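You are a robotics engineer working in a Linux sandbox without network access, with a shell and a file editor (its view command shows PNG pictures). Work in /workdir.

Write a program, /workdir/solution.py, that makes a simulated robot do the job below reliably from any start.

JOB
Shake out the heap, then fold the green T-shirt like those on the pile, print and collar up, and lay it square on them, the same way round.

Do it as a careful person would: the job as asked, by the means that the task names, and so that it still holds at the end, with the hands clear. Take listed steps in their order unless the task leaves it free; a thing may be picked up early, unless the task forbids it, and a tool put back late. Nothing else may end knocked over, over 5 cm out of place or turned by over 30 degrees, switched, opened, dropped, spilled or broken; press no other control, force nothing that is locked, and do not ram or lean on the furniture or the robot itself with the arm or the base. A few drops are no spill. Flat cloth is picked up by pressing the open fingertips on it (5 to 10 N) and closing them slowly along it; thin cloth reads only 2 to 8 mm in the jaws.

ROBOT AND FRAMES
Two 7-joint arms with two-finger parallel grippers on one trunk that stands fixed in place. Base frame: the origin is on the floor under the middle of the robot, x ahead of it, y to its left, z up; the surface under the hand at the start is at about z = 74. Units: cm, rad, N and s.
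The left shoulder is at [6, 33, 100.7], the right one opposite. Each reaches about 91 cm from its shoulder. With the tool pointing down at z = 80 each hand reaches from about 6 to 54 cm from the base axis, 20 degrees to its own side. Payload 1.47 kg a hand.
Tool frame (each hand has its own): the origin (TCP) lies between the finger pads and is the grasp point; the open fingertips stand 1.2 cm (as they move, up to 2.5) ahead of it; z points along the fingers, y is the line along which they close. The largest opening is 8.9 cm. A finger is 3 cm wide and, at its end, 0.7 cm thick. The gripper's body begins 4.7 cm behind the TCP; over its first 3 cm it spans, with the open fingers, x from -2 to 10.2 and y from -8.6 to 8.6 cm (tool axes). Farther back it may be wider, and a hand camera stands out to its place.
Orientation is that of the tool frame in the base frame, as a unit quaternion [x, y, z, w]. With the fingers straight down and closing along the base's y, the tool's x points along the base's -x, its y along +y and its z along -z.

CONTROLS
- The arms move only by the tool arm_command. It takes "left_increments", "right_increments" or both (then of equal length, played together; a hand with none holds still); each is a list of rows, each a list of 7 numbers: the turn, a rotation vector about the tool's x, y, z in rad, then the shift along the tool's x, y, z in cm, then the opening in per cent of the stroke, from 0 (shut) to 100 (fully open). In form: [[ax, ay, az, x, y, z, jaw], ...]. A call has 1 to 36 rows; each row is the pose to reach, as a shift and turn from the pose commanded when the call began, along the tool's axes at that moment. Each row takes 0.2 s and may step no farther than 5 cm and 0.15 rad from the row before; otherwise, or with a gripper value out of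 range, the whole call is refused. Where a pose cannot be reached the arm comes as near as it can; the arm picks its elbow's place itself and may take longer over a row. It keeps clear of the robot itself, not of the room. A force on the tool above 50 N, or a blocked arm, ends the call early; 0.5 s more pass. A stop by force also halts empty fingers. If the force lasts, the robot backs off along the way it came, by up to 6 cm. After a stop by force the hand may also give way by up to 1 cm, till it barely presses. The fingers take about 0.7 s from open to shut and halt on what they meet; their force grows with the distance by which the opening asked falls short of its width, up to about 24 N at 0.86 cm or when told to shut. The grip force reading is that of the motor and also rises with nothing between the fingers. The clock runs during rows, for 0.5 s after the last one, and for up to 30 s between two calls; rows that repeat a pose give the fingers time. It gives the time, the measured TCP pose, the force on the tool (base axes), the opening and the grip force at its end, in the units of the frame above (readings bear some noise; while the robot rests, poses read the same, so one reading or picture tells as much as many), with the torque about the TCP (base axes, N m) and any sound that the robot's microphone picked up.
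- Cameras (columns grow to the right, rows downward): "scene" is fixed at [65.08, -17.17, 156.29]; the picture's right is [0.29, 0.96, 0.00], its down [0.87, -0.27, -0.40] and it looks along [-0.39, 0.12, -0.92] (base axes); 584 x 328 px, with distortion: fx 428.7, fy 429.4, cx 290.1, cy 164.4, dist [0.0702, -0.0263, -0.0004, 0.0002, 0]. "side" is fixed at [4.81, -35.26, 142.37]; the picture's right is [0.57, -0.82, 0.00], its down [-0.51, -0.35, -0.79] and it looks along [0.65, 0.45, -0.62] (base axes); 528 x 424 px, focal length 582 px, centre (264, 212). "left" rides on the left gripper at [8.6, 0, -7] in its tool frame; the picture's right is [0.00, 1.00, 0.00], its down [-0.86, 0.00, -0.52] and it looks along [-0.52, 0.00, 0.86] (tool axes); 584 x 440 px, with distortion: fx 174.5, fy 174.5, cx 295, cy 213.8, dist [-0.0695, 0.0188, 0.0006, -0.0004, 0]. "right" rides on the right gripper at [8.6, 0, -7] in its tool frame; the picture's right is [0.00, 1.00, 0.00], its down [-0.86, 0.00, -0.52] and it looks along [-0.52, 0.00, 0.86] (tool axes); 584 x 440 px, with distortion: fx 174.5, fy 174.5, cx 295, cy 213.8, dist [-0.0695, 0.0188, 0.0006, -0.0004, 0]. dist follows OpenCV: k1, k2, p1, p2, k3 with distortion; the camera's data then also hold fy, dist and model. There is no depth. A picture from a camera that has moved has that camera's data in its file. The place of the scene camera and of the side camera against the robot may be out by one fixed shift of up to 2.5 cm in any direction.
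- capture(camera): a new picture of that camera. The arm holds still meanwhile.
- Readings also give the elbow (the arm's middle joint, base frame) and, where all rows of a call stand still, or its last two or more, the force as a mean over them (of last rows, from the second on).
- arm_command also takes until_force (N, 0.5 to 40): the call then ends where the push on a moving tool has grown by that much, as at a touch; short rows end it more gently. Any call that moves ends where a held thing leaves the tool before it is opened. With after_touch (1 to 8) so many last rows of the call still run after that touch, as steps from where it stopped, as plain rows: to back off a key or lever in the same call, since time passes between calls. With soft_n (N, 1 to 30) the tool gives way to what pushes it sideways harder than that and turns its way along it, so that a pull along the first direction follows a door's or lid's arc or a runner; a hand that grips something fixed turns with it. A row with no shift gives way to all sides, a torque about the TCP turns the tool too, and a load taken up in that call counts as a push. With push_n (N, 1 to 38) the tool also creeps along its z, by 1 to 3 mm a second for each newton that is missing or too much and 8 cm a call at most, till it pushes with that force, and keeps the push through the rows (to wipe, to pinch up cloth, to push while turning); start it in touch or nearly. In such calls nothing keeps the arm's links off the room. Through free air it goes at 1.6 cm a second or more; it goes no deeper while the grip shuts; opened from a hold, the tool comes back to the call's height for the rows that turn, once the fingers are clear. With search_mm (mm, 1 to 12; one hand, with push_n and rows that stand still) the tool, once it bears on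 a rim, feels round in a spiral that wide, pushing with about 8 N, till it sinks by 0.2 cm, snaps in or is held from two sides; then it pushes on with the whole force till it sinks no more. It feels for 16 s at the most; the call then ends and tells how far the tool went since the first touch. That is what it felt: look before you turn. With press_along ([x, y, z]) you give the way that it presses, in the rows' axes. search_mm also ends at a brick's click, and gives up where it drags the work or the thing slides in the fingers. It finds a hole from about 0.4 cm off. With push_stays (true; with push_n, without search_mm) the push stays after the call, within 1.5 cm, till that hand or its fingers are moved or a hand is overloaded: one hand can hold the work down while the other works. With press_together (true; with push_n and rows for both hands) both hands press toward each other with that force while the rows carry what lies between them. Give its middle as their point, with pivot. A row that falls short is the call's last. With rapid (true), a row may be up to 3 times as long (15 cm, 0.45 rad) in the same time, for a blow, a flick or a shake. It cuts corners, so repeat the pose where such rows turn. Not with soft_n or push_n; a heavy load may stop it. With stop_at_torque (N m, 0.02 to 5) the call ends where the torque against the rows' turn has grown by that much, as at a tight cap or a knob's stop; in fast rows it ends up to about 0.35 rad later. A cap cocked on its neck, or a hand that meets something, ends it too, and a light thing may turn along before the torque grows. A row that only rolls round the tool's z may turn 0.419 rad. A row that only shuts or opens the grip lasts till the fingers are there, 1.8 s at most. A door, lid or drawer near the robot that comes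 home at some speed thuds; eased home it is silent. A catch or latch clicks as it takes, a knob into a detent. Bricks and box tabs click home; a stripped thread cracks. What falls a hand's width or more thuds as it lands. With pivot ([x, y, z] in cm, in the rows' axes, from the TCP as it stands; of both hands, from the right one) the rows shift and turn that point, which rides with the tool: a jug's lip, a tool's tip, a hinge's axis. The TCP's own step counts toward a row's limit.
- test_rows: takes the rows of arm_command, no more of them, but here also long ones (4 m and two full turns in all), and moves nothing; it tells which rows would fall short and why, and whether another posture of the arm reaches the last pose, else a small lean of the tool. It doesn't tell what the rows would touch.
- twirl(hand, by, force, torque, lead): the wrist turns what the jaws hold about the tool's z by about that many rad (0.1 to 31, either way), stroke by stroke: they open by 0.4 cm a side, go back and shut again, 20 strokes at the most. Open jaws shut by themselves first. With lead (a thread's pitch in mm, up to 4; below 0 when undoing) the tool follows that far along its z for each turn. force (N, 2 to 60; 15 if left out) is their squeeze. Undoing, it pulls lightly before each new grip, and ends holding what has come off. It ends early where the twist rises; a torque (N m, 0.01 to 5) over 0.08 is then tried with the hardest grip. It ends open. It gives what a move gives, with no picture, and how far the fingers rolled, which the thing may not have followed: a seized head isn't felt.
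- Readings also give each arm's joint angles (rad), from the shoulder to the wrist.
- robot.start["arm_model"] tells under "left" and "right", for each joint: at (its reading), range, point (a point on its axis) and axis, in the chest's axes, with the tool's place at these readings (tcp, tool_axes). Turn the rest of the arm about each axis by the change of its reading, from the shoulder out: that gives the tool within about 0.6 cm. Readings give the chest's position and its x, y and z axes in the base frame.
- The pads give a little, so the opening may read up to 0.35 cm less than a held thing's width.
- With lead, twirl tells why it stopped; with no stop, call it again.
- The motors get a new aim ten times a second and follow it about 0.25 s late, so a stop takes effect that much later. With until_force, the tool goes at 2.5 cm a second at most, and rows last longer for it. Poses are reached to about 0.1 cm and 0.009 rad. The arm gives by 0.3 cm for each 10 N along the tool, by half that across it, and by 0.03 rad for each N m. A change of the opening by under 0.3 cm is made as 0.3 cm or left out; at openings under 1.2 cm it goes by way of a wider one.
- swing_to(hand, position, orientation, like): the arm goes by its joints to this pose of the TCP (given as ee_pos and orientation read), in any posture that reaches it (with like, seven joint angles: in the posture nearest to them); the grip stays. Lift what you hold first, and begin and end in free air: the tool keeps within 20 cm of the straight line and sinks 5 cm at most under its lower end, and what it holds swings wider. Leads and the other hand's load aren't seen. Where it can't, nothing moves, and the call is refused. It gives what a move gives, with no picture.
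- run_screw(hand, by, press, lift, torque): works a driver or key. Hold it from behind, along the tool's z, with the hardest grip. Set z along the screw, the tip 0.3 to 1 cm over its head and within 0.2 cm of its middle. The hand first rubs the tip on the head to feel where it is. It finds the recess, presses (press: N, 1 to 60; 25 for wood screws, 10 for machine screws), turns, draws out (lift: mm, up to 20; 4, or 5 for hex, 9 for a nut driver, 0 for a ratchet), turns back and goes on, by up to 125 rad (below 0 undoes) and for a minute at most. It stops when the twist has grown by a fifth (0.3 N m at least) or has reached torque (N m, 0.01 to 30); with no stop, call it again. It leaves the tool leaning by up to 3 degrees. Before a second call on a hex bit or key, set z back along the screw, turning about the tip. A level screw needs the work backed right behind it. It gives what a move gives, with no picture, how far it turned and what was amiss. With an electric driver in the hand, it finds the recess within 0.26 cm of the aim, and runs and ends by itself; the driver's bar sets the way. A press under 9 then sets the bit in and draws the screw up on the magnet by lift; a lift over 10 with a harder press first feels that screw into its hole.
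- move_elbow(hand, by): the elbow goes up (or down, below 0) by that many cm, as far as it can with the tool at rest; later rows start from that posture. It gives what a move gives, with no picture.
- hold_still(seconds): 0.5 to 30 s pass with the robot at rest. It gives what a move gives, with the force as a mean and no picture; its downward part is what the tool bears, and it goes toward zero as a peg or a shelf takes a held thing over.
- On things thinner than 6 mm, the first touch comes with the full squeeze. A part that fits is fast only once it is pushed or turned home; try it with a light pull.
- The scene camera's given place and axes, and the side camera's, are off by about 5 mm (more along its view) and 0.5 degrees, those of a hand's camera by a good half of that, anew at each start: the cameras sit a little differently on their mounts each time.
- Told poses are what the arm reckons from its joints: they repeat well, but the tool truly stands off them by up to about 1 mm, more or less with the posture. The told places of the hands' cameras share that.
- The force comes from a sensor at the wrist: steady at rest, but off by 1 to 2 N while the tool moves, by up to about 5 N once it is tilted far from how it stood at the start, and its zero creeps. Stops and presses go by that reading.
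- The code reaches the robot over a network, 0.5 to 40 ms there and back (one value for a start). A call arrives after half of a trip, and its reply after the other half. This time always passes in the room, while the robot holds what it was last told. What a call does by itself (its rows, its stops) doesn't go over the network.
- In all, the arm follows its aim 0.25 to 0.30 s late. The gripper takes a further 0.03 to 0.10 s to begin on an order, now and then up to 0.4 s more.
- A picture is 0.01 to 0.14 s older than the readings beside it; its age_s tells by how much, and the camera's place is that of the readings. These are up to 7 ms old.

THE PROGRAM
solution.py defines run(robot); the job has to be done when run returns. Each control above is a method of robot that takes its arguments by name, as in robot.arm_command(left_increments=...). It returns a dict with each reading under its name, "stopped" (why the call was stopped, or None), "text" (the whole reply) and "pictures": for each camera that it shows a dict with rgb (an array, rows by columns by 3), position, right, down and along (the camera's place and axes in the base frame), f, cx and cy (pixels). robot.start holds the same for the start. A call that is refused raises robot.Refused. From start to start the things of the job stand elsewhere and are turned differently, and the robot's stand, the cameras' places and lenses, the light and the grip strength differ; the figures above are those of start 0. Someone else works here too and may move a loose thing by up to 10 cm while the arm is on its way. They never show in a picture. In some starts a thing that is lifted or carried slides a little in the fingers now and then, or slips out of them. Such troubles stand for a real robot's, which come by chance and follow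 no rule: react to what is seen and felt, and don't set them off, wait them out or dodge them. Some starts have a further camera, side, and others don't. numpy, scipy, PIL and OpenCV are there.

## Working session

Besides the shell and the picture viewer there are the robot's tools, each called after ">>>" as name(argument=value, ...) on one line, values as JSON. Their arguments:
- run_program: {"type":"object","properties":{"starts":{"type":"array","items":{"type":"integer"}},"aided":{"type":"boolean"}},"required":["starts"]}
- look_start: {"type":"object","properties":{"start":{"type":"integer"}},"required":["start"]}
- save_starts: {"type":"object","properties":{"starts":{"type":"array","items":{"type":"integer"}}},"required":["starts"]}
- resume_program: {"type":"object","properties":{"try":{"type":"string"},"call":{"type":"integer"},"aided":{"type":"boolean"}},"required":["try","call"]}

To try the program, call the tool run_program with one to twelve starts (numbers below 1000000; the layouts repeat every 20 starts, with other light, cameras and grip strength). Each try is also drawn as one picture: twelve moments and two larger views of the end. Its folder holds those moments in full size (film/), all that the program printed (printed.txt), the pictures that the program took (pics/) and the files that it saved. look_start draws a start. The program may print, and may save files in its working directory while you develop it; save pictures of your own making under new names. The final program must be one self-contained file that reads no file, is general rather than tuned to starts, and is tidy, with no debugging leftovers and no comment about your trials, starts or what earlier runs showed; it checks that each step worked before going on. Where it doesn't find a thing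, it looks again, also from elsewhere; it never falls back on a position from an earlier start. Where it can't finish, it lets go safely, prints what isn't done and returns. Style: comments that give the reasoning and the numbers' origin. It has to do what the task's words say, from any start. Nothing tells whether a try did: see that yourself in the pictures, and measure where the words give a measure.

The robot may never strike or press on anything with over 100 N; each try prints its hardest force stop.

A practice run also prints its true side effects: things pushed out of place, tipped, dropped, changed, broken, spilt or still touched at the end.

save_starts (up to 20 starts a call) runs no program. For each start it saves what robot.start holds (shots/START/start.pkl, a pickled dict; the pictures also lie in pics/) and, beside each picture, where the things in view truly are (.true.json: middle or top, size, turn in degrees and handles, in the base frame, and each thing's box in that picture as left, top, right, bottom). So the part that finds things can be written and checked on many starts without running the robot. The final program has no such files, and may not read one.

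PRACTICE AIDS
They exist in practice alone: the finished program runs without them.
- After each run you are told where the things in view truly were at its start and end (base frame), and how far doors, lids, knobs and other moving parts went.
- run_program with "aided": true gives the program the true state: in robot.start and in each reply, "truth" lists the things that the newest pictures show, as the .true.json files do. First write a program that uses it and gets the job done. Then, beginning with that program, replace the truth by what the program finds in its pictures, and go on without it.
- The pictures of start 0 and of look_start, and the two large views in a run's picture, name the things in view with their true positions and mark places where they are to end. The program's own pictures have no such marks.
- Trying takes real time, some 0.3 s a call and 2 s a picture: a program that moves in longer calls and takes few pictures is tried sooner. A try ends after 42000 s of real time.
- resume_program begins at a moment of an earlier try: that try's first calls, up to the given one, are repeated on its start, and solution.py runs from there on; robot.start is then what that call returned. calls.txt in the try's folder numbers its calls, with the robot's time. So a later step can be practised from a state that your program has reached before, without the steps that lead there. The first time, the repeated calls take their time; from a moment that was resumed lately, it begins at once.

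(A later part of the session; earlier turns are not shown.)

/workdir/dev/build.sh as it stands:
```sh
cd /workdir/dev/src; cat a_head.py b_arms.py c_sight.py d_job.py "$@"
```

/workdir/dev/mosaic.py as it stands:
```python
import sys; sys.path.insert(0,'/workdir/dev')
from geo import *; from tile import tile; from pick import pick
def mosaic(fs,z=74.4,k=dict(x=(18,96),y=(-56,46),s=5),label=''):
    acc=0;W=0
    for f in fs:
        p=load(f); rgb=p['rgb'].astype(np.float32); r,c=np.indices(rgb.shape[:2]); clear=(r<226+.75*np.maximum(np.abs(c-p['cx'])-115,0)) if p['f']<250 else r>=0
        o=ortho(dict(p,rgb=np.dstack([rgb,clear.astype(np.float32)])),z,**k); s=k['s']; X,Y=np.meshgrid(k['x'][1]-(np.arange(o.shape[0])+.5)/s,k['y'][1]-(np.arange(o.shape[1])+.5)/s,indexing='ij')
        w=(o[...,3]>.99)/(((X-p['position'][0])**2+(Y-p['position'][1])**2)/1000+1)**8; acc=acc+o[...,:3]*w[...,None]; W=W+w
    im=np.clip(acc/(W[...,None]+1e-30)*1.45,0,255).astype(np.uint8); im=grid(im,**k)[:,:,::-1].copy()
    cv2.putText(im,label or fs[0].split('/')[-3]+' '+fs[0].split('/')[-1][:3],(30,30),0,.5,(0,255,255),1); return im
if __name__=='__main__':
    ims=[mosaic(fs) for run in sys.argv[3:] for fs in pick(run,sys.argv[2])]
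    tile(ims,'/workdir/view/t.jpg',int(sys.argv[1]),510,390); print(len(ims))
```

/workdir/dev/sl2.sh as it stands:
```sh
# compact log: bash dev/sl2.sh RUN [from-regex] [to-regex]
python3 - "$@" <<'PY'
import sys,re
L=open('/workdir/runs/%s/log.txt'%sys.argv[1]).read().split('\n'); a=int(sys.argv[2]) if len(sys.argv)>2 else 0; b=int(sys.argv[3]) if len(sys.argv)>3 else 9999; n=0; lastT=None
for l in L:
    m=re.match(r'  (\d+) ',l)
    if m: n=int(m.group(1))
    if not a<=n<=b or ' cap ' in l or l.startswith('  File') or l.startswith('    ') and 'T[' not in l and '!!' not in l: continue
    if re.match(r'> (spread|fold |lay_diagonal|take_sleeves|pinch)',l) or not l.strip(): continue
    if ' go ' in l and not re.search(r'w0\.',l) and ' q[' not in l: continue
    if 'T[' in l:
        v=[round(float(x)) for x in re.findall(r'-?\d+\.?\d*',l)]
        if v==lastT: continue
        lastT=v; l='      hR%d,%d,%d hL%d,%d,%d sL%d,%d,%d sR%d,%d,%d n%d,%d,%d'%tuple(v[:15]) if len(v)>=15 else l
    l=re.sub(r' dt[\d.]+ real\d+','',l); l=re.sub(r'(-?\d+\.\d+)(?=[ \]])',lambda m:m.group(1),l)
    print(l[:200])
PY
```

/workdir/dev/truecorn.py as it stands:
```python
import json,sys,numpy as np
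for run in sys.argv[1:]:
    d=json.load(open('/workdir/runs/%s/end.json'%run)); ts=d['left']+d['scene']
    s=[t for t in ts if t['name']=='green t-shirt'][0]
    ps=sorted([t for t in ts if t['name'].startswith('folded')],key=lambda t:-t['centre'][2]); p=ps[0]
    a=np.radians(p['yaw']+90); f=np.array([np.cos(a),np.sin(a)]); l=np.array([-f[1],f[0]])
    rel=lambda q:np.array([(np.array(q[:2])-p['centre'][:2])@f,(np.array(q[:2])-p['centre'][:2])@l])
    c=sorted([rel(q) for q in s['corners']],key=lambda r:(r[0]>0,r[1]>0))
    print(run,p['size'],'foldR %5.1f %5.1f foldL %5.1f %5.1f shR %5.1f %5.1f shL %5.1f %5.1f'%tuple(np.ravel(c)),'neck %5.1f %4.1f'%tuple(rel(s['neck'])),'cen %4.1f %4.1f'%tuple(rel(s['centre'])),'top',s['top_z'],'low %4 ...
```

>>> run_program(starts=[80,82,84,85,86,87,89,93], aided=true)

```text
start 80: the program ran to its end; ended at 221 s after 305 calls; force stops 0; side effects: none; picture: runs/019_start80/film.png
truly, at the start (base frame, cm): green t-shirt middle [54.6, -7.7, 78.4], its own corners (two of the hem, then the upper outer ends) [[64.0, -6.9, 74.4], [53.6, -9.6, 74.2], [62.7, 4.8, 75.2], [61.5, -13.7, 74.1]], the middle of its top edge [43.7, -4.6, 74.5], 12% lying open; green capped bottle middle [32.0, -56.6, 82.8], turned -90.0 degrees; tasting glass middle [42.5, -56.6, 78.3], turned -90.0 degrees; folded green t-shirt middle [51.6, 26.1, 76.9], turned -82.0 degrees; folded green t-shirt middle [53.0, 27.5, 74.9], turned -84.0 degrees; yellow capped bottle middle [32.0, -65.0, 82.8], turned -90.0 degrees; tasting glass middle [42.5, -65.0, 78.3], turned -90.0 degrees; tasting tray middle [44.5, -65.0, 75.1], turned -90.0 degrees
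truly, at the end (base frame, cm): green t-shirt middle [50.2, 25.7, 79.1], its own corners (two of the hem, then the upper outer ends) [[61.8, 29.7, 78.1], [60.6, 22.3, 79.4], [56.3, 31.7, 79.4], [55.6, 22.2, 78.6]], the middle of its top edge [68.6, 28.9, 78.1], 30% lying open; folded green t-shirt middle [51.6, 26.1, 76.9], turned -82.0 degrees; folded green t-shirt middle [53.0, 27.5, 74.9], turned -84.0 degrees; green capped bottle middle [32.0, -56.6, 82.8], turned -90.0 degrees
The shirt is folded and lies on the pile.
sim 221 real 8017

start 82: the program ran to its end; ended at 226 s after 289 calls; force stops 0; side effects: none; picture: runs/019_start82/film.png
truly, at the start (base frame, cm): green t-shirt middle [53.0, -3.2, 78.4], its own corners (two of the hem, then the upper outer ends) [[43.6, -4.0, 74.4], [54.0, -1.4, 74.2], [45.0, -15.8, 75.2], [46.1, 2.7, 74.1]], the middle of its top edge [63.9, -6.4, 74.5], 12% lying open; folded green t-shirt middle [51.8, 29.1, 76.9], turned -97.0 degrees; folded green t-shirt middle [53.4, 28.9, 74.9], turned -99.0 degrees; green capped bottle middle [32.0, -56.6, 82.8], turned -90.0 degrees; tasting glass middle [42.5, -56.6, 78.3], turned -90.0 degrees
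truly, at the end (base frame, cm): green t-shirt middle [50.4, 30.1, 78.9], its own corners (two of the hem, then the upper outer ends) [[64.0, 31.5, 78.1], [61.6, 22.2, 79.1], [57.9, 34.0, 78.9], [54.6, 25.3, 78.0]], the middle of its top edge [68.7, 27.2, 78.1], 30% lying open; folded green t-shirt middle [51.8, 29.1, 76.9], turned -97.0 degrees; folded green t-shirt middle [53.4, 28.9, 74.9], turned -99.0 degrees; green capped bottle middle [32.0, -56.6, 82.8], turned -90.0 degrees
The shirt is folded and lies on the pile.
sim 226 real 7980

start 84: the program ran to its end; ended at 160 s after 211 calls; force stops 0; side effects: none; picture: runs/019_start84/film.png
truly, at the start (base frame, cm): green t-shirt middle [54.6, -7.7, 78.4], its own corners (two of the hem, then the upper outer ends) [[64.0, -6.9, 74.4], [53.6, -9.6, 74.2], [62.7, 4.8, 75.2], [61.5, -13.7, 74.1]], the middle of its top edge [43.7, -4.6, 74.5], 12% lying open; folded green t-shirt middle [47.5, 26.4, 76.9], turned -101.0 degrees; folded green t-shirt middle [49.0, 26.6, 74.9], turned -103.0 degrees; green capped bottle middle [32.0, -56.6, 82.8], turned -90.0 degrees; tasting glass middle [42.5, -56.6, 78.3], turned -90.0 degrees
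truly, at the end (base frame, cm): green t-shirt middle [47.1, 27.1, 79.0], its own corners (two of the hem, then the upper outer ends) [[59.4, 25.3, 78.1], [57.5, 17.0, 79.1], [54.3, 30.1, 79.8], [51.8, 21.4, 78.0]], the middle of its top edge [65.4, 23.0, 78.1], 29% lying open; folded green t-shirt middle [47.5, 26.4, 76.9], turned -101.0 degrees; folded green t-shirt middle [49.0, 26.6, 74.9], turned -103.0 degrees; green capped bottle middle [32.0, -56.6, 82.8], turned -90.0 degrees
The shirt is folded and lies on the pile.
sim 160 real 6601

start 85: the program ran to its end; ended at 336 s after 472 calls; force stops 0; side effects: club tee is still touched; picture: runs/019_start85/film.png
truly, at the start (base frame, cm): green t-shirt middle [53.0, -3.2, 78.4], its own corners (two of the hem, then the upper outer ends) [[43.6, -4.0, 74.4], [54.0, -1.4, 74.2], [45.0, -15.8, 75.2], [46.1, 2.7, 74.1]], the middle of its top edge [63.9, -6.4, 74.5], 12% lying open; folded green t-shirt middle [50.2, 27.5, 76.9], turned -89.0 degrees; folded green t-shirt middle [52.0, 28.0, 74.9], turned -91.0 degrees; green capped bottle middle [32.0, -56.6, 82.8], turned -90.0 degrees
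truly, at the end (base frame, cm): green t-shirt middle [40.1, -12.8, 101.8], its own corners (two of the hem, then the upper outer ends) [[37.4, -8.0, 84.2], [34.3, 25.8, 118.0], [36.6, 3.3, 74.8], [45.7, -42.4, 119.4]], the middle of its top edge [43.6, -30.9, 86.9], 14% lying open; green capped bottle middle [32.0, -56.6, 82.8], turned -90.0 degrees
Pass 1: the sleeves were not found.
CRASH Enough('time')
sim 336 real 10916

start 86: the program ran to its end; ended at 218 s after 291 calls; force stops 0; side effects: none; picture: runs/019_start86/film.png
truly, at the start (base frame, cm): green t-shirt middle [54.6, -7.7, 78.4], its own corners (two of the hem, then the upper outer ends) [[64.0, -6.9, 74.4], [53.6, -9.6, 74.2], [62.7, 4.8, 75.2], [61.5, -13.7, 74.1]], the middle of its top edge [43.7, -4.6, 74.5], 12% lying open; folded green t-shirt middle [47.9, 25.8, 76.9], turned -85.0 degrees; folded green t-shirt middle [49.4, 26.8, 74.9], turned -88.0 degrees; green capped bottle middle [32.0, -56.6, 82.8], turned -90.0 degrees
truly, at the end (base frame, cm): green t-shirt middle [45.9, 26.5, 78.9], its own corners (two of the hem, then the upper outer ends) [[58.3, 30.4, 78.1], [58.2, 21.5, 79.2], [51.3, 31.1, 79.2], [51.0, 22.3, 78.0]], the middle of its top edge [64.8, 27.5, 78.1], 30% lying open; folded green t-shirt middle [47.9, 25.8, 76.9], turned -85.0 degrees; folded green t-shirt middle [49.4, 26.8, 74.9], turned -88.0 degrees; green capped bottle middle [32.0, -56.6, 82.8], turned -90.0 degrees
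The shirt is folded and lies on the pile.
sim 218 real 7261

start 87: the program ran to its end; ended at 208 s after 279 calls; force stops 0; side effects: none; picture: runs/019_start87/film.png
truly, at the start (base frame, cm): green t-shirt middle [53.0, -3.2, 78.4], its own corners (two of the hem, then the upper outer ends) [[43.6, -4.0, 74.4], [54.0, -1.4, 74.2], [45.0, -15.8, 75.2], [46.1, 2.7, 74.1]], the middle of its top edge [63.9, -6.4, 74.5], 12% lying open; folded green t-shirt middle [50.3, 31.0, 76.9], turned -91.0 degrees; folded green t-shirt middle [52.0, 31.2, 74.9], turned -94.0 degrees
truly, at the end (base frame, cm): green t-shirt middle [48.7, 31.8, 78.9], its own corners (two of the hem, then the upper outer ends) [[61.9, 34.6, 78.1], [58.9, 26.7, 78.4], [56.0, 36.5, 79.0], [54.2, 26.7, 78.0]], the middle of its top edge [67.3, 31.0, 78.1], 29% lying open; folded green t-shirt middle [50.3, 31.0, 76.9], turned -91.0 degrees; folded green t-shirt middle [52.0, 31.2, 74.9], turned -94.0 degrees; green capped bottle middle [32.0, -56.6, 82.8], turned -90.0 degrees
The shirt is folded and lies on the pile.
sim 208 real 7730

start 89: the program ran to its end; ended at 219 s after 308 calls; force stops 0; side effects: none; picture: runs/019_start89/film.png
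truly, at the start (base frame, cm): green t-shirt middle [54.6, -7.7, 78.4], its own corners (two of the hem, then the upper outer ends) [[64.0, -6.9, 74.4], [53.6, -9.6, 74.2], [62.7, 4.8, 75.2], [61.5, -13.7, 74.1]], the middle of its top edge [43.7, -4.6, 74.5], 12% lying open; tasting glass middle [42.5, -56.6, 78.3], turned -90.0 degrees; green capped bottle middle [32.0, -56.6, 82.8], turned -90.0 degrees; folded green t-shirt middle [49.2, 26.7, 76.9], turned -98.0 degrees; folded green t-shirt middle [50.8, 26.7, 74.9], turned -101.0 degrees; tasting glass middle [42.5, -65.0, 78.3], turned -90.0 degrees; yellow capped bottle middle [32.0, -65.0, 82.8], turned -90.0 degrees
truly, at the end (base frame, cm): green t-shirt middle [47.3, 27.6, 78.9], its own corners (two of the hem, then the upper outer ends) [[61.1, 29.5, 78.1], [58.5, 19.0, 78.7], [55.3, 31.3, 78.9], [51.8, 21.9, 78.0]], the middle of its top edge [65.8, 24.9, 78.1], 30% lying open; folded green t-shirt middle [49.2, 26.7, 76.9], turned -98.0 degrees; folded green t-shirt middle [50.8, 26.7, 74.9], turned -101.0 degrees; green capped bottle middle [32.0, -56.6, 82.8], turned -90.0 degrees
The shirt is folded and lies on the pile.
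sim 219 real 8181

start 93: the program ran to its end; ended at 174 s after 216 calls; force stops 0; side effects: none; picture: runs/019_start93/film.png
truly, at the start (base frame, cm): green t-shirt middle [54.6, -7.7, 78.4], its own corners (two of the hem, then the upper outer ends) [[64.0, -6.9, 74.4], [53.6, -9.6, 74.2], [62.7, 4.8, 75.2], [61.5, -13.7, 74.1]], the middle of its top edge [43.7, -4.6, 74.5], 12% lying open; folded green t-shirt middle [52.5, 24.3, 76.9], turned -95.0 degrees; folded green t-shirt middle [54.2, 24.0, 74.9], turned -97.0 degrees; green capped bottle middle [32.0, -56.6, 82.8], turned -90.0 degrees
truly, at the end (base frame, cm): green t-shirt middle [51.6, 25.1, 78.9], its own corners (two of the hem, then the upper outer ends) [[65.4, 26.3, 78.1], [63.6, 19.0, 78.2], [58.9, 29.8, 78.9], [56.7, 19.9, 78.0]], the middle of its top edge [70.1, 23.0, 78.1], 30% lying open; folded green t-shirt middle [52.5, 24.3, 76.9], turned -95.0 degrees; folded green t-shirt middle [54.2, 24.0, 74.9], turned -97.0 degrees; green capped bottle middle [32.0, -56.6, 82.8], turned -90.0 degrees
The shirt is folded and lies on the pile.
sim 174 real 6635
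```

```bash
cd /workdir; cp dev/old/final_016.py solution.py; python3 dev/truecorn.py 019_start{80,82,84,86,87,89,93}; python3 dev/last.py 019_start{80,82,84,86,87,89,93}; for s in 80 82 84 85 86 87 89 93; do echo "== $s"; grep -E "^(< take_lowest|< take_trailing|< take_lobe|TROUBLE|< take_hem|> lay_diagonal)" runs/019_start$s/log.txt | cut -c1-80 | tr '\n' ';'; echo; done
```

```text
019_start80 [28.6, 37.2, 2.0] foldR -18.1 -13.3 foldL -17.7  12.5 shR  15.2 -14.4 shL  16.3  13.3 neck  17.2  0.4 cen -1.4 -0.2 top 81.1 low  1.6  1.2
019_start82 [28.6, 37.2, 2.0] foldR -16.8 -12.9 foldL -18.0  14.0 shR  14.1 -14.3 shL  14.7  15.7 neck  17.0  0.2 cen -1.5  0.8 top 81.0 low  1.6 -0.0
019_start84 [28.6, 37.2, 2.0] foldR -16.5 -12.5 foldL -16.0  13.4 shR  15.7 -14.5 shL  15.3  15.6 neck  18.2  0.1 cen -0.5  0.6 top 81.3 low  1.4  0.5
019_start86 [28.6, 37.2, 2.0] foldR -18.1 -12.3 foldL -18.6  14.1 shR  15.1 -13.3 shL  15.2  14.8 neck  17.0  0.2 cen -1.9  0.9 top 80.9 low  1.6  0.9
019_start87 [28.6, 37.2, 2.0] foldR -17.9 -12.5 foldL -18.3  14.0 shR  15.3 -13.1 shL  14.5  15.6 neck  17.0  0.3 cen -1.6  0.8 top 81.1 low  1.7  0.2
019_start89 [28.6, 37.2, 2.0] foldR -18.5 -11.9 foldL -18.4  13.3 shR  14.4 -14.2 shL  14.9  15.3 neck  16.7  0.5 cen -2.0  0.6 top 81.3 low  1.6  0.2
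019_start93 [28.6, 37.2, 2.0] foldR -17.8 -12.6 foldL -16.7  13.5 shR  14.6 -14.2 shL  15.6  15.1 neck  17.6  0.2 cen -1.0  0.7 top 81.0 low  1.7 -0.2
019_start80 print down-1.8 left-0.3 turn-0.0 top -0.8 | fold -0.6 -0.2 +0.3 max+0.6 | L -0.2 +0.1 +0.1 max+0.3 | R +0.3 +0.3 +0.3 max+0.3
019_start82 print down-2.1 left-0.6 turn-0.4 top -1.3 | fold -1.4 -1.4 -1.1 max-1.0 | L +0.5 +0.5 +0.5 max+0.7 | R +0.3 +0.1 +0.1 max+0.7
019_start84 print down-1.8 left-1.3 turn+0.0 top -0.9 | fold -0.5 -0.5 -0.5 max-0.4 | L -0.5 -0.6 -0.8 max-0.5 | R +1.6 +1.2 +0.9 max+1.7
019_start86 print down-1.8 left-1.1 turn+2.0 top -1.7 | fold -0.6 -0.4 +0.2 max+0.3 | L -0.1 +0.0 +0.3 max+0.3 | R +0.9 +0.7 +0.9 max+0.9
019_start87 print down-1.3 left-1.2 turn-0.3 top -1.2 | fold +0.1 +0.1 +0.3 max+0.3 | L -0.4 -0.4 -0.4 max-0.2 | R +1.3 +1.2 +1.1 max+1.4
019_start89 print down-1.2 left-0.4 turn-0.0 top -1.2 | fold -0.5 -0.3 +0.1 max+0.3 | L +0.2 +0.3 +0.2 max+0.3 | R +1.3 +0.4 +0.3 max+1.4
019_start93 print down-2.1 left-0.2 turn+0.1 top -1.5 | fold -1.2 -1.4 -1.5 max-0.9 | L +0.3 +0.4 +0.2 max+0.6 | R +0.5 +0.1 +0.1 max+0.7
== 80
< take_lobe left ;> lay_diagonal [left True] ;< take_lowest 53.2 ;< take_lowest 77.2 ;< take_trailing right ;> lay_diagonal [right True] ;< take_lowest 74.1 ;< take_trailing left ;< take_hem 37.7 ;
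== 82
< take_lobe left ;> lay_diagonal [left True] ;< take_lowest 64.0 ;< take_lowest 77.8 ;< take_trailing left ;> lay_diagonal [left True] ;< take_lowest 73.9 ;< take_trailing right ;< take_hem 43.7 ;
== 84
< take_lobe left ;> lay_diagonal [left True] ;< take_lowest 75.0 ;< take_trailing right ;< take_hem 42.6 ;
== 85
< take_lobe left ;> lay_diagonal [left True] ;< take_lowest 51.2 ;< take_lowest 76.3 ;< take_trailing left ;> lay_diagonal [left True] ;< take_lowest 72.7 ;< take_trailing left ;> lay_diagonal [left True] ;< take_lowest 72.7 ;< take_trailing right ;> lay_diagonal [right True] ;< take_lowest 74.5 ;< take_trailing right ;TROUBLE the sleeves were not found;> lay_diagonal [right False] ;< take_lowest 72.9 ;< take_lowest 74.5 ;< take_trailing right ;> lay_diagonal [right True] ;< take_lowest 76.5 ;< take_trailing right ;> lay_diagonal [right True] ;< take_lowest 73.7 ;
== 86
< take_lobe left ;> lay_diagonal [left True] ;< take_lowest 65.3 ;< take_lowest 77.7 ;< take_trailing right ;> lay_diagonal [right True] ;< take_lowest 74.3 ;< take_trailing left ;< take_hem 41.2 ;
== 87
< take_lobe left ;> lay_diagonal [left True] ;< take_lowest 69.1 ;< take_trailing left ;> lay_diagonal [left True] ;< take_lowest 74.3 ;< take_trailing right ;< take_hem 43.9 ;
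== 89
< take_lobe left ;> lay_diagonal [left True] ;< take_lowest 39.2 ;< take_lowest 76.7 ;< take_trailing right ;> lay_diagonal [right True] ;< take_lowest 75.0 ;< take_trailing left ;< take_hem 42.6 ;
== 93
< take_lobe left ;> lay_diagonal [left True] ;< take_lowest 73.1 ;< take_trailing right ;< take_hem 43.2 ;
```

View /workdir/view/t.jpg

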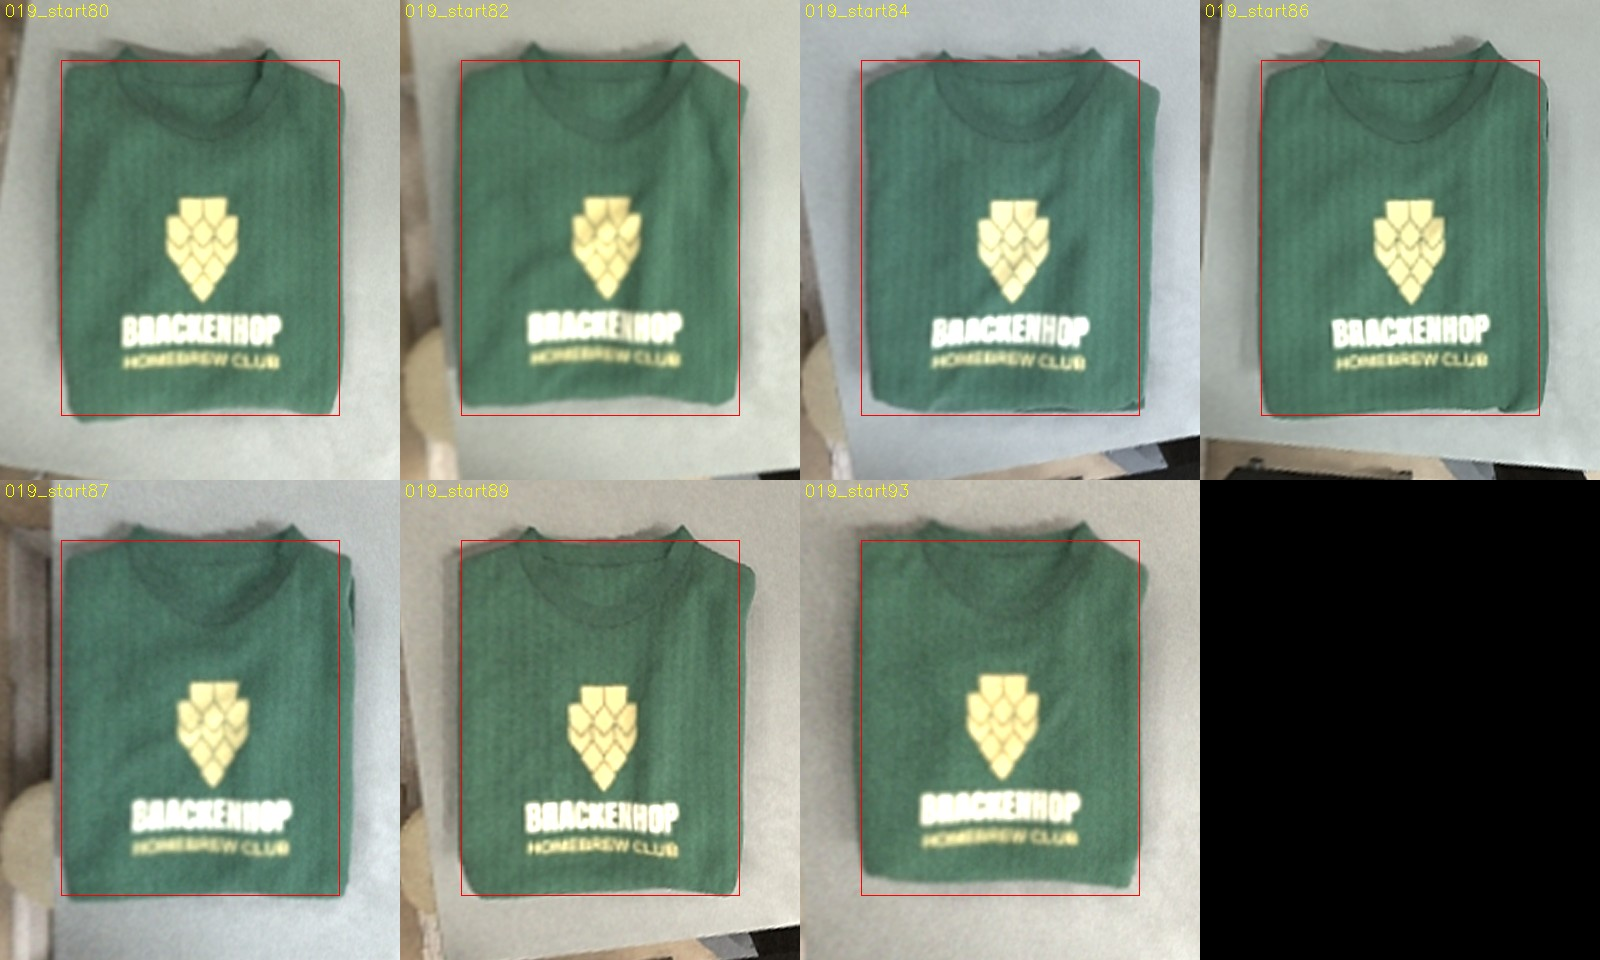

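```bash
cd /workdir; cat dev/ink.py; cat dev/hang.py; bash dev/sl2.sh 019_start85 | grep -vE " go | swing" | head -150
```

```text
import sys,re,glob; sys.path.insert(0,'/workdir/dev')
from geo import load
from mosaic import mosaic, tile
import subprocess
exec(subprocess.check_output('bash /workdir/dev/build.sh',shell=True).decode())
def groups(run):
    L=open('/workdir/runs/%s/log.txt'%run).read().split('\n'); k={'left':0,'right':0}; g=lambda c:sorted(glob.glob('/workdir/runs/%s/pics/*_%s.png'%(run,c)))[1:]
    cur=[]; tag=None; out=[]; pile=None; ends=None
    for l in L:
        m=re.match(r'  \d+ cap (\w+)',l)
        if m:
            c=m.group(1); cur.append((c,g(c)[k[c]])); k[c]+=1; continue
        if cur: out.append((tag,cur,ends)); cur=[]; tag=None
        if l.startswith('< lay_diagonal'):
            v=[float(x) for x in re.findall(r'-?\d+\.\d+',l)]; ends={'left':np.array(v[:2]),'right':np.array(v[2:4])}; tag='diag'
        if l.startswith('> take_hem'): tag='hem'
    return out
if __name__=='__main__':
  ims=[]
  for run in sys.argv[1:]:
    G=groups(run); casts={c:Picture(load(f)).cast for c,f in G[0][1]}
    pile=Plan([Picture(load(G[0][1][0][1]))],PILE_TOP).find_print(); s=run
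    for tag,fs,ends in G:
        if not tag: continue
        plan=Plan([Picture(load(f),casts.get(c)) for c,f in fs],TABLE+.4,pile)
        if tag=='diag':
            leftward=unit(ends['left']-ends['right']); backward=way(heading(leftward)+90)
            along,behind=(GRID-ends['right'])@leftward,(GRID-ends['right'])@backward
            band=plan.shirt&(np.abs(behind-20)<2); se='right' if (along[band]<11).any() else 'left'
            chest=(np.abs(along-36-5*SIDE[se])<12)&(np.abs(behind-13)<8)
            s+=' | diag %s min %.1f pale %.1f >.5 %.1f a26 %.0f'%(se,along[band].min() if band.any() else -99,area(plan.pale*chest),area((plan.pale>.5)&chest),area(plan.shirt&(behind>26)))
            ims.append(mosaic([f for c,f in fs]))
        else: s+=' | hem ink %.1f >.5 %.1f'%(area(plan.ink*plan.shirt),area((plan.ink>.5)&plan.shirt))
    print(s)
  tile(ims,"/workdir/view/t.jpg",5,306,234)
# for each hang: where the flaps were, and how far they dropped once the diagonal was level
import sys,re,glob,numpy as np
N=['hR','hL','sL','sR','n']
def rows(run):
    L=open('/workdir/runs/%s/log.txt'%run).read().split('\n'); T=None; out=[]; hang=None; src='?'
    for i,l in enumerate(L):
        if l.startswith('> take_lobe'): src='lobe'
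        if l.startswith('< take_trailing'): src='trail'
        if l.startswith('> regroup'): src='regr'
        if l.startswith('> take_lowest'): holder=re.search(r'\[(\w+)',l).group(1)
        if l.startswith('< take_lowest'): hang=(holder,T,l.split()[-1])
        if 'T[' in l:
            v=[float(x) for x in re.findall(r'-?\d+\.?\d*',l)]
            if len(v)<15: continue
            T=np.array(v[:15]).reshape(5,3)
            if hang and hang[1] is not T and hang[1] is not None:
                out.append((src,*hang,T)); hang=None; src='same'
    return out
for run in sys.argv[1:]:
    for src,holder,H,span,T in rows(run):
        s=1 if holder=='left' else -1; top=int(np.argmax(H[:4,2])); low=int(np.argmin(H[:4,2]))
        if {top,low} not in ({0,2},{1,3}) or H[top,2]<155: print(run[4:],src,holder[0],'off-corner',span); continue
        fs,fh=(3,1) if 2 in (top,low) else (2,0)
        def az(k):
            ax=H[low]+(H[top]-H[low])*(H[k,2]-H[low,2])/(H[top,2]-H[low,2]); d=H[k]-ax; return '%4.0f/%2.0f'%(np.degrees(np.arctan2(s*d[1],d[0]))%360,np.hypot(*d[:2]))
        z=(T[top,2]+T[low,2])/2
        print(run[4:],'%-5s'%src,holder[0],N[top],'sleeve',az(fs),'hem',az(fh),'neck',az(4),'| drop s%3.0f h%3.0f n%3.0f'%(z-T[fs,2],z-T[fh,2],z-T[4,2]),'BAD' if z-T[fs,2]<38 else '')
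lane 5 None
      hR44,-4,74 hL54,-1,74 sL45,-16,75 sR46,3,74 n64,-6,74
      hR54,-10,110 hL54,-8,120 sL52,-10,87 sR50,-4,79 n64,-4,80
      hR53,-11,97 hL52,-9,107 sL53,-12,74 sR48,-7,74 n61,-4,74
      hR15,53,-13 hL75,54,-12 sL75,54,-13 sR74,48,-7 n74,62,-4
      hR16,53,-13 hL75,54,-12 sL75,54,-13 sR74,48,-7 n74,62,-4
> attempt [] {first:True}
> find_pile [] 
< find_print F(67.5 28.5 1.7) match 0.97
> take_lobe [] 
< find_print F(67.5 28.5 1.7) match 0.97
< find_print None match 0.00
< shift_in None 
< find_print F(67.4 28.5 1.9) match 0.96
< find_print None match 0.00
< shift_in [-1.00 0.00] 
      hR53,-12,74 hL54,-12,75 sL54,-12,74 sR48,-6,74 n62,-4,74
< pinch {left:[51.2 1.31]} 
< take_lobe left 
> take_lowest [left] 
      hR52,-12,74 hL55,-12,74 sL54,-8,74 sR48,5,93 n55,5,82
      hR54,4,124 hL50,3,114 sL44,4,122 sR58,4,158 n51,0,148
      hR56,5,124 hL51,4,114 sL44,4,122 sR58,4,158 n51,0,148
      hR55,5,124 hL51,4,114 sL44,4,122 sR58,4,158 n51,1,148
      hR55,5,124 hL51,5,114 sL44,4,122 sR58,4,158 n51,1,148
< take_lowest 51.2 
      hR39,-6,85 hL44,-35,120 sL38,-4,80 sR40,17,110 n35,-5,110
      hR46,-44,78 hL44,-35,120 sL48,-43,74 sR50,-7,74 n32,-28,74
> take_lowest [right] 
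      hR52,-8,120 hL51,-12,165 sL55,-25,112 sR47,-7,88 n55,-12,97
      hR50,-9,120 hL51,-12,165 sL59,-24,112 sR44,-11,88 n53,-12,97
      hR52,-9,120 hL51,-12,165 sL56,-24,112 sR46,-9,88 n54,-12,97
      hR51,-9,120 hL51,-12,165 sL58,-24,112 sR45,-10,88 n54,-12,97
< take_lowest 76.3 
      hR44,-16,90 hL46,-44,120 sL40,-24,76 sR33,28,123 n38,10,90
      hR59,-14,74 hL81,-38,78 sL44,-24,74 sR67,34,84 n45,12,75
      hR60,-15,74 hL81,-38,78 sL44,-24,74 sR75,27,77 n46,11,74
< lay_diagonal {left:[68.2 31.6] right:[80.7 -39.4]} 
> take_trailing [{left:[68.2 31.6] right:[80.7 -39.4]}] 
      hR60,-15,74 hL81,-39,78 sL44,-24,74 sR75,27,77 n46,11,74
< find_print F(67.5 28.5 1.7) match 0.95
      hR60,-15,74 hL83,-45,75 sL44,-24,74 sR75,27,77 n46,11,74
< find_print F(67.5 28.5 1.7) match 0.94
< shift_in [0.25 0.25] 
      hR60,-15,74 hL83,-45,75 sL44,-24,74 sR75,27,77 n46,10,75
< pinch {left:[45.3 -24.2]} 
< take_trailing left 
> take_lowest [left] 
      hR58,-16,74 hL74,-47,74 sL44,-24,100 sR70,20,79 n44,-5,74
      hR52,9,92 hL56,-7,117 sL51,3,166 sR55,4,100 n43,-1,132
      hR55,10,92 hL51,-7,117 sL51,3,166 sR55,4,100 n42,2,132
      hR56,11,92 hL53,-6,117 sL51,3,166 sR56,5,100 n42,2,132
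      hR56,11,92 hL52,-6,117 sL51,3,166 sR56,5,100 n42,2,132
      hR56,11,93 hL52,-6,117 sL51,3,166 sR56,5,100 n42,2,132
< take_lowest 72.7 
      hR46,-44,118 hL43,-11,88 sL34,22,119 sR49,-36,110 n36,-8,110
      hR80,-38,77 hL53,-10,74 sL69,29,80 sR74,-30,74 n66,-2,77
      hR80,-37,75 hL53,-10,74 sL69,29,80 sR74,-29,74 n66,-2,76
< lay_diagonal {left:[68.4 30.4] right:[80.5 -38.2]} 
> take_trailing [{left:[68.4 30.4] right:[80.5 -38.2]}] 
      hR80,-37,75 hL53,-10,74 sL69,29,79 sR74,-29,74 n66,-2,76
< find_print F(67.5 28.5 1.7) match 0.96
< shift_in [0.25 -0.75] 
      hR80,-37,75 hL54,-9,75 sL69,29,79 sR74,-29,74 n66,-2,76
< pinch {left:[53.7 -8.4]} 
< take_trailing left 
> take_lowest [left] 
      hR70,-35,75 hL54,-9,102 sL71,27,76 sR65,-27,74 n64,-2,75
      hR60,7,104 hL52,1,144 sL56,5,94 sR47,-10,74 n59,1,81
      hR58,5,124 hL52,5,165 sL57,5,114 sR42,8,93 n53,2,101
      hR58,4,124 hL52,5,165 sL58,4,114 sR44,10,93 n53,2,101
      hR58,7,124 hL52,5,165 sL58,6,114 sR41,9,93 n56,3,101
      hR58,3,124 hL52,5,165 sL58,3,114 sR44,16,94 n55,3,101
      hR58,2,124 hL52,5,165 sL57,2,114 sR45,13,93 n54,3,101
      hR58,3,124 hL52,5,165 sL58,2,114 sR45,12,93 n54,2,101
      hR58,5,124 hL52,5,165 sL58,4,114 sR44,8,92 n54,1,101
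      hR58,6,124 hL52,5,165 sL58,6,114 sR42,14,93 n57,7,101
      hR58,2,124 hL52,5,165 sL58,1,114 sR45,16,93 n57,4,101
      hR57,0,124 hL52,5,165 sL56,0,114 sR50,16,93 n57,4,101
< take_lowest 72.7 
      hR37,5,85 hL34,24,120 sL41,-8,78 sR42,-44,107 n47,-36,102
      hR43,6,74 hL68,31,81 sL41,-7,74 sR71,-38,75 n69,-32,74
< lay_diagonal {left:[68.4 30.4] right:[80.5 -38.2]} 
> take_trailing [{left:[68.4 30.4] right:[80.5 -38.2]}] 
      hR43,6,74 hL69,32,76 sL41,-7,74 sR71,-38,75 n69,-32,74
< find_print F(67.5 28.4 1.7) match 0.94
< shift_in [-0.50 -0.50] 
      hR45,5,75 hL69,32,76 sL41,-7,74 sR71,-37,75 n68,-32,74
< pinch {right:[44.7 3.8]} 
< take_trailing right 
> take_lowest [right] 
      hR45,5,102 hL61,30,78 sL41,-7,74 sR69,-33,75 n66,-29,74
      hR48,-7,141 hL57,-12,100 sL40,-7,74 sR53,3,88 n54,-10,74
      hR51,-14,165 hL61,-13,124 sL50,-18,91 sR51,-7,112 n57,-14,97
      hR51,-14,165 hL60,-11,124 sL50,-18,91 sR50,-7,112 n57,-14,97
      hR51,-14,165 hL59,-11,124 sL50,-18,91 sR49,-7,112 n57,-13,97
      hR51,-14,165 hL59,-11,124 sL50,-19,91 sR49,-8,112 n57,-14,97
      hR51,-14,165 hL59,-11,124 sL48,-20,91 sR50,-8,112 n54,-14,97
< take_lowest 74.5 
      hR47,-46,121 hL40,-24,85 sL36,24,105 sR38,-6,87 n34,20,114
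      hR81,-40,79 hL49,-22,74 sL58,28,78 sR46,-4,74 n64,25,80
      hR81,-40,79 hL49,-22,74 sL58,28,78 sR46,-4,74 n65,24,80
< lay_diagonal {left:[68.3 31.3] right:[80.7 -39.1]} 
> take_trailing [{left:[68.3 31.3] right:[80.7 -39.1]}] 
< find_print F(67.5 28.5 1.9) match 0.96
      hR82,-41,75 hL49,-22,74 sL58,28,78 sR46,-4,74 n65,24,80
< find_print F(67.5 28.5 1.8) match 0.95
< shift_in [0.25 -0.25] 
      hR81,-41,75 hL50,-22,75 sL58,28,78 sR44,-4,74 n66,24,80
< pinch {right:[49.2 -20.9]} 
< take_trailing right 
TROUBLE the sleeves were not found
> attempt [] {first:False}
> regroup [] 
      hR78,-42,75 hL49,-21,84 sL58,28,78 sR44,-6,74 n66,24,80
      hR79,-49,75 hL50,-33,85 sL56,19,79 sR43,-17,74 n62,14,79
      hR56,-17,76 hL45,-31,111 sL43,-2,75 sR42,-36,92 n48,-7,75
< regroup right 
> take_lowest [right] 
      hR52,-11,126 hL51,-13,165 sL50,-20,111 sR43,-11,92 n57,-18,99
      hR52,-11,126 hL51,-12,165 sL51,-19,111 sR44,-11,92 n58,-16,98
      hR53,-11,126 hL50,-13,165 sL51,-19,111 sR44,-11,92 n58,-17,99
      hR52,-11,126 hL50,-13,165 sL51,-19,111 sR44,-10,92 n58,-17,99
      hR53,-11,126 hL50,-13,165 sL51,-19,111 sR45,-10,92 n58,-17,99
      hR53,-11,126 hL50,-13,165 sL51,-19,111 sR46,-10,92 n58,-17,99
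      hR52,-11,126 hL50,-13,165 sL51,-19,111 sR45,-10,92 n58,-17,99
      hR52,-13,126 hL50,-13,165 sL51,-21,111 sR44,-12,92 n59,-18,99
      hR51,-16,126 hL50,-13,165 sL53,-22,111 sR42,-16,92 n58,-17,98
      hR48,-4,127 hL50,-13,165 sL54,-19,111 sR43,-15,91 n58,-14,98
< take_lowest 72.9 
      hR46,-17,88 hL46,-43,121 sL41,-17,76 sR33,26,119 n32,12,94
      hR45,11,74 hL46,-14,74 sL40,5,76 sR33,26,119 n36,26,91
> take_lowest [left] 
      hR52,4,96 hL33,12,77 sL55,8,89 sR48,12,149 n46,1,122
      hR50,5,111 hL52,16,92 sL54,2,106 sR52,3,166 n44,6,138
      hR51,5,111 hL54,14,92 sL54,2,106 sR52,3,166 n44,6,138
      hR52,4,111 hL55,14,92 sL55,2,106 sR52,3,166 n45,6,138
      hR53,4,111 hL55,14,92 sL56,1,106 sR52,3,166 n45,6,138
      hR53,4,111 hL56,14,93 sL56,1,106 sR52,3,166 n45,6,138
< take_lowest 74.5 
      hR40,-13,90 hL46,-46,123 sL47,-16,84 sR35,23,119 n36,13,95
      hR50,-11,75 hL81,-40,81 sL45,-17,74 sR69,29,80 n52,14,78
      hR49,-10,75 hL81,-30,75 sL45,-16,74 sR69,30,80 n52,15,78
< lay_diagonal {left:[68.3 31.3] right:[80.7 -39.1]} 
> take_trailing [{left:[68.3 31.3] right:[80.7 -39.1]}] 
      hR49,-10,75 hL81,-30,75 sL45,-16,74 sR64,37,78 n52,15,78
< find_print F(67.4 28.4 1.0) match 0.96
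< shift_in [0.25 -0.25] 
      hR49,-10,75 hL81,-30,75 sL48,-16,74 sR64,37,78 n52,15,78
< pinch {right:[47.5 -16.2]} 
```

```bash
cd /workdir; python3 dev/hang.py 019_start{80,82,84,85,86,87,89,93}; python3 dev/ink.py 019_start85 019_start80 019_start87 019_start89
```

```text
start80 lobe l off-corner 53.2
start80 same  r sL sleeve  184/ 9 hem  328/ 9 neck  319/ 8 | drop s 46 h  5 n 32 
start80 trail r sR sleeve  267/17 hem  231/11 neck  355/ 8 | drop s 46 h 35 n 34 
start82 lobe l off-corner 64.0
start82 same  r hL sleeve  193/10 hem  186/ 7 neck  189/19 | drop s 44 h 30 n 32 
start82 trail l sL sleeve  206/10 hem   42/ 6 neck  285/10 | drop s 44 h 32 n 33 
start84 lobe  l sL sleeve  304/11 hem  329/10 neck  172/ 4 | drop s 45 h 29 n 30 
start85 lobe  l sR sleeve  184/ 9 hem  350/ 2 neck  211/ 7 | drop s 36 h 31 n  6 BAD
start85 same  r hL sleeve   48/17 hem  325/ 4 neck    8/ 8 | drop s 45 h 31 n 31 
start85 trail l sL sleeve  275/ 6 hem  262/15 neck  204/12 | drop s  8 h 31 n  9 BAD
start85 trail l hL sleeve  294/15 hem  301/13 neck  300/12 | drop s 36 h 29 n 12 BAD
start85 trail r hR sleeve  272/10 hem  325/12 neck  318/ 8 | drop s 26 h 28 n -2 BAD
start85 regr  r hL sleeve   29/10 hem  275/10 neck  359/14 | drop s 43 h 31 n 25 
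start85 same  l sR sleeve  271/11 hem  251/ 7 neck  188/ 9 | drop s 37 h 31 n 26 BAD
start85 trail r sL sleeve  152/ 4 hem  304/ 7 neck   41/ 9 | drop s 43 h 21 n 31 
start85 trail r sR sleeve  291/10 hem  301/15 neck  346/10 | drop s 44 h 34 n 32 
start86 lobe  l sL sleeve   25/10 hem   41/10 neck  173/ 1 | drop s 38 h  9 n 18 BAD
start86 same  r hR sleeve  206/10 hem    9/ 8 neck  190/ 6 | drop s 45 h 14 n 36 
start86 trail r sR sleeve   81/15 hem  294/ 7 neck   18/10 | drop s 46 h 31 n 34 
start87 lobe  l sR sleeve  251/13 hem  252/12 neck  257/ 9 | drop s 45 h 27 n 35 
start87 trail l sL sleeve  233/ 6 hem  284/13 neck  228/11 | drop s 46 h 29 n 34 
start89 lobe l off-corner 39.2
start89 same  r sL sleeve   45/12 hem  253/ 2 neck  346/ 8 | drop s 45 h 31 n 33 
start89 trail r sR sleeve  203/15 hem  253/ 8 neck  291/10 | drop s 45 h 33 n 33 
start93 lobe  l sL sleeve  329/12 hem  320/ 8 neck  179/ 8 | drop s 43 h 28 n 30 
019_start85 | diag left min 17.8 pale 0.0 >.5 0.0 a26 297 | diag left min 26.5 pale 25.0 >.5 21.6 a26 0 | diag right min 10.8 pale 0.0 >.5 0.0 a26 144 | diag left min 14.5 pale 0.7 >.5 0.0 a26 30 | diag left min 24.8 pale 0.0 >.5 0.0 a26 88 | diag right min 5.1 pale 0.0 >.5 0.0 a26 312
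019_start80 | diag right min 2.1 pale 0.0 >.5 0.0 a26 434 | diag right min 2.1 pale 70.6 >.5 75.3 a26 464 | hem ink 0.0 >.5 0.0
019_start87 | diag left min 16.8 pale 0.0 >.5 0.0 a26 412 | diag left min 18.4 pale 60.5 >.5 66.2 a26 463 | hem ink 0.0 >.5 0.0
019_start89 | diag right min 2.9 pale 0.0 >.5 0.0 a26 370 | diag right min 3.4 pale 75.0 >.5 81.6 a26 444 | hem ink 0.0 >.5 0.0
```

View /workdir/view/t.jpg

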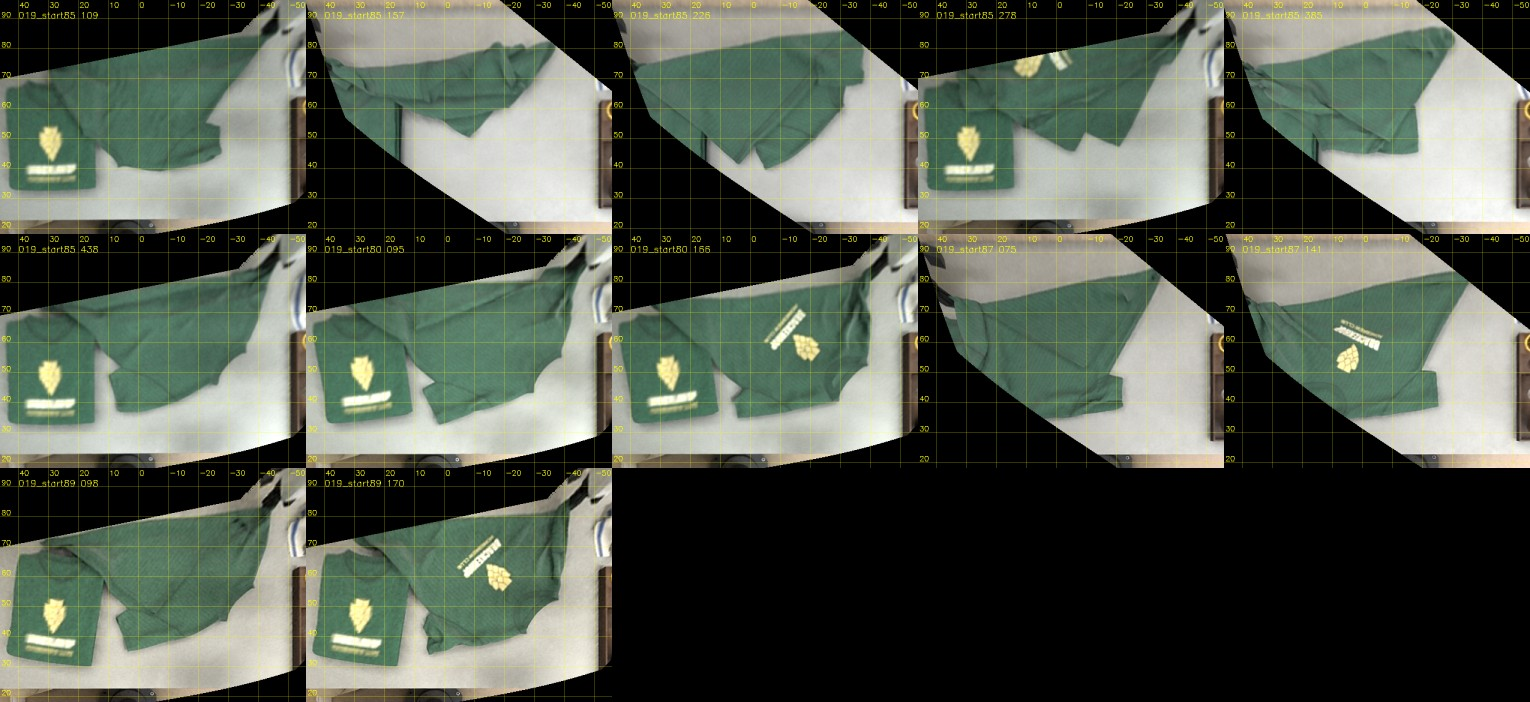

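```bash
cd /workdir; bash dev/build.sh > solution.py; cp solution.py dev/old/final_020.py; python3 -c "import solution; print('ok')"; grep -nE "open\(|truth|json|pickle|say\(|log\.txt" solution.py; awk 'length>100' solution.py; tail -20 solution.py
```

```text
ok
        with suppress(Trouble, self.robot.Refused):
            self.arms.release(HANDS, opening=5)


def run(robot):
    job = Job(robot)
    for attempt in range(8):
        # A pass takes about 150 s; none is begun after 600 s.
        job.strict = job.arms.last['t'] < 400 and attempt < 6
        try:
            job.attempt(first=attempt == 0)
            print('The shirt is folded and lies on the pile.')
            return
        except (Trouble, robot.Refused) as trouble:
            reason = str(trouble)
            print(f'Pass {attempt + 1}: {reason}.')
        if job.arms.last['t'] > 600:
            break
    job.let_go()
    print(f'Not done: the shirt is not neatly folded on the pile, as {reason}.')
```

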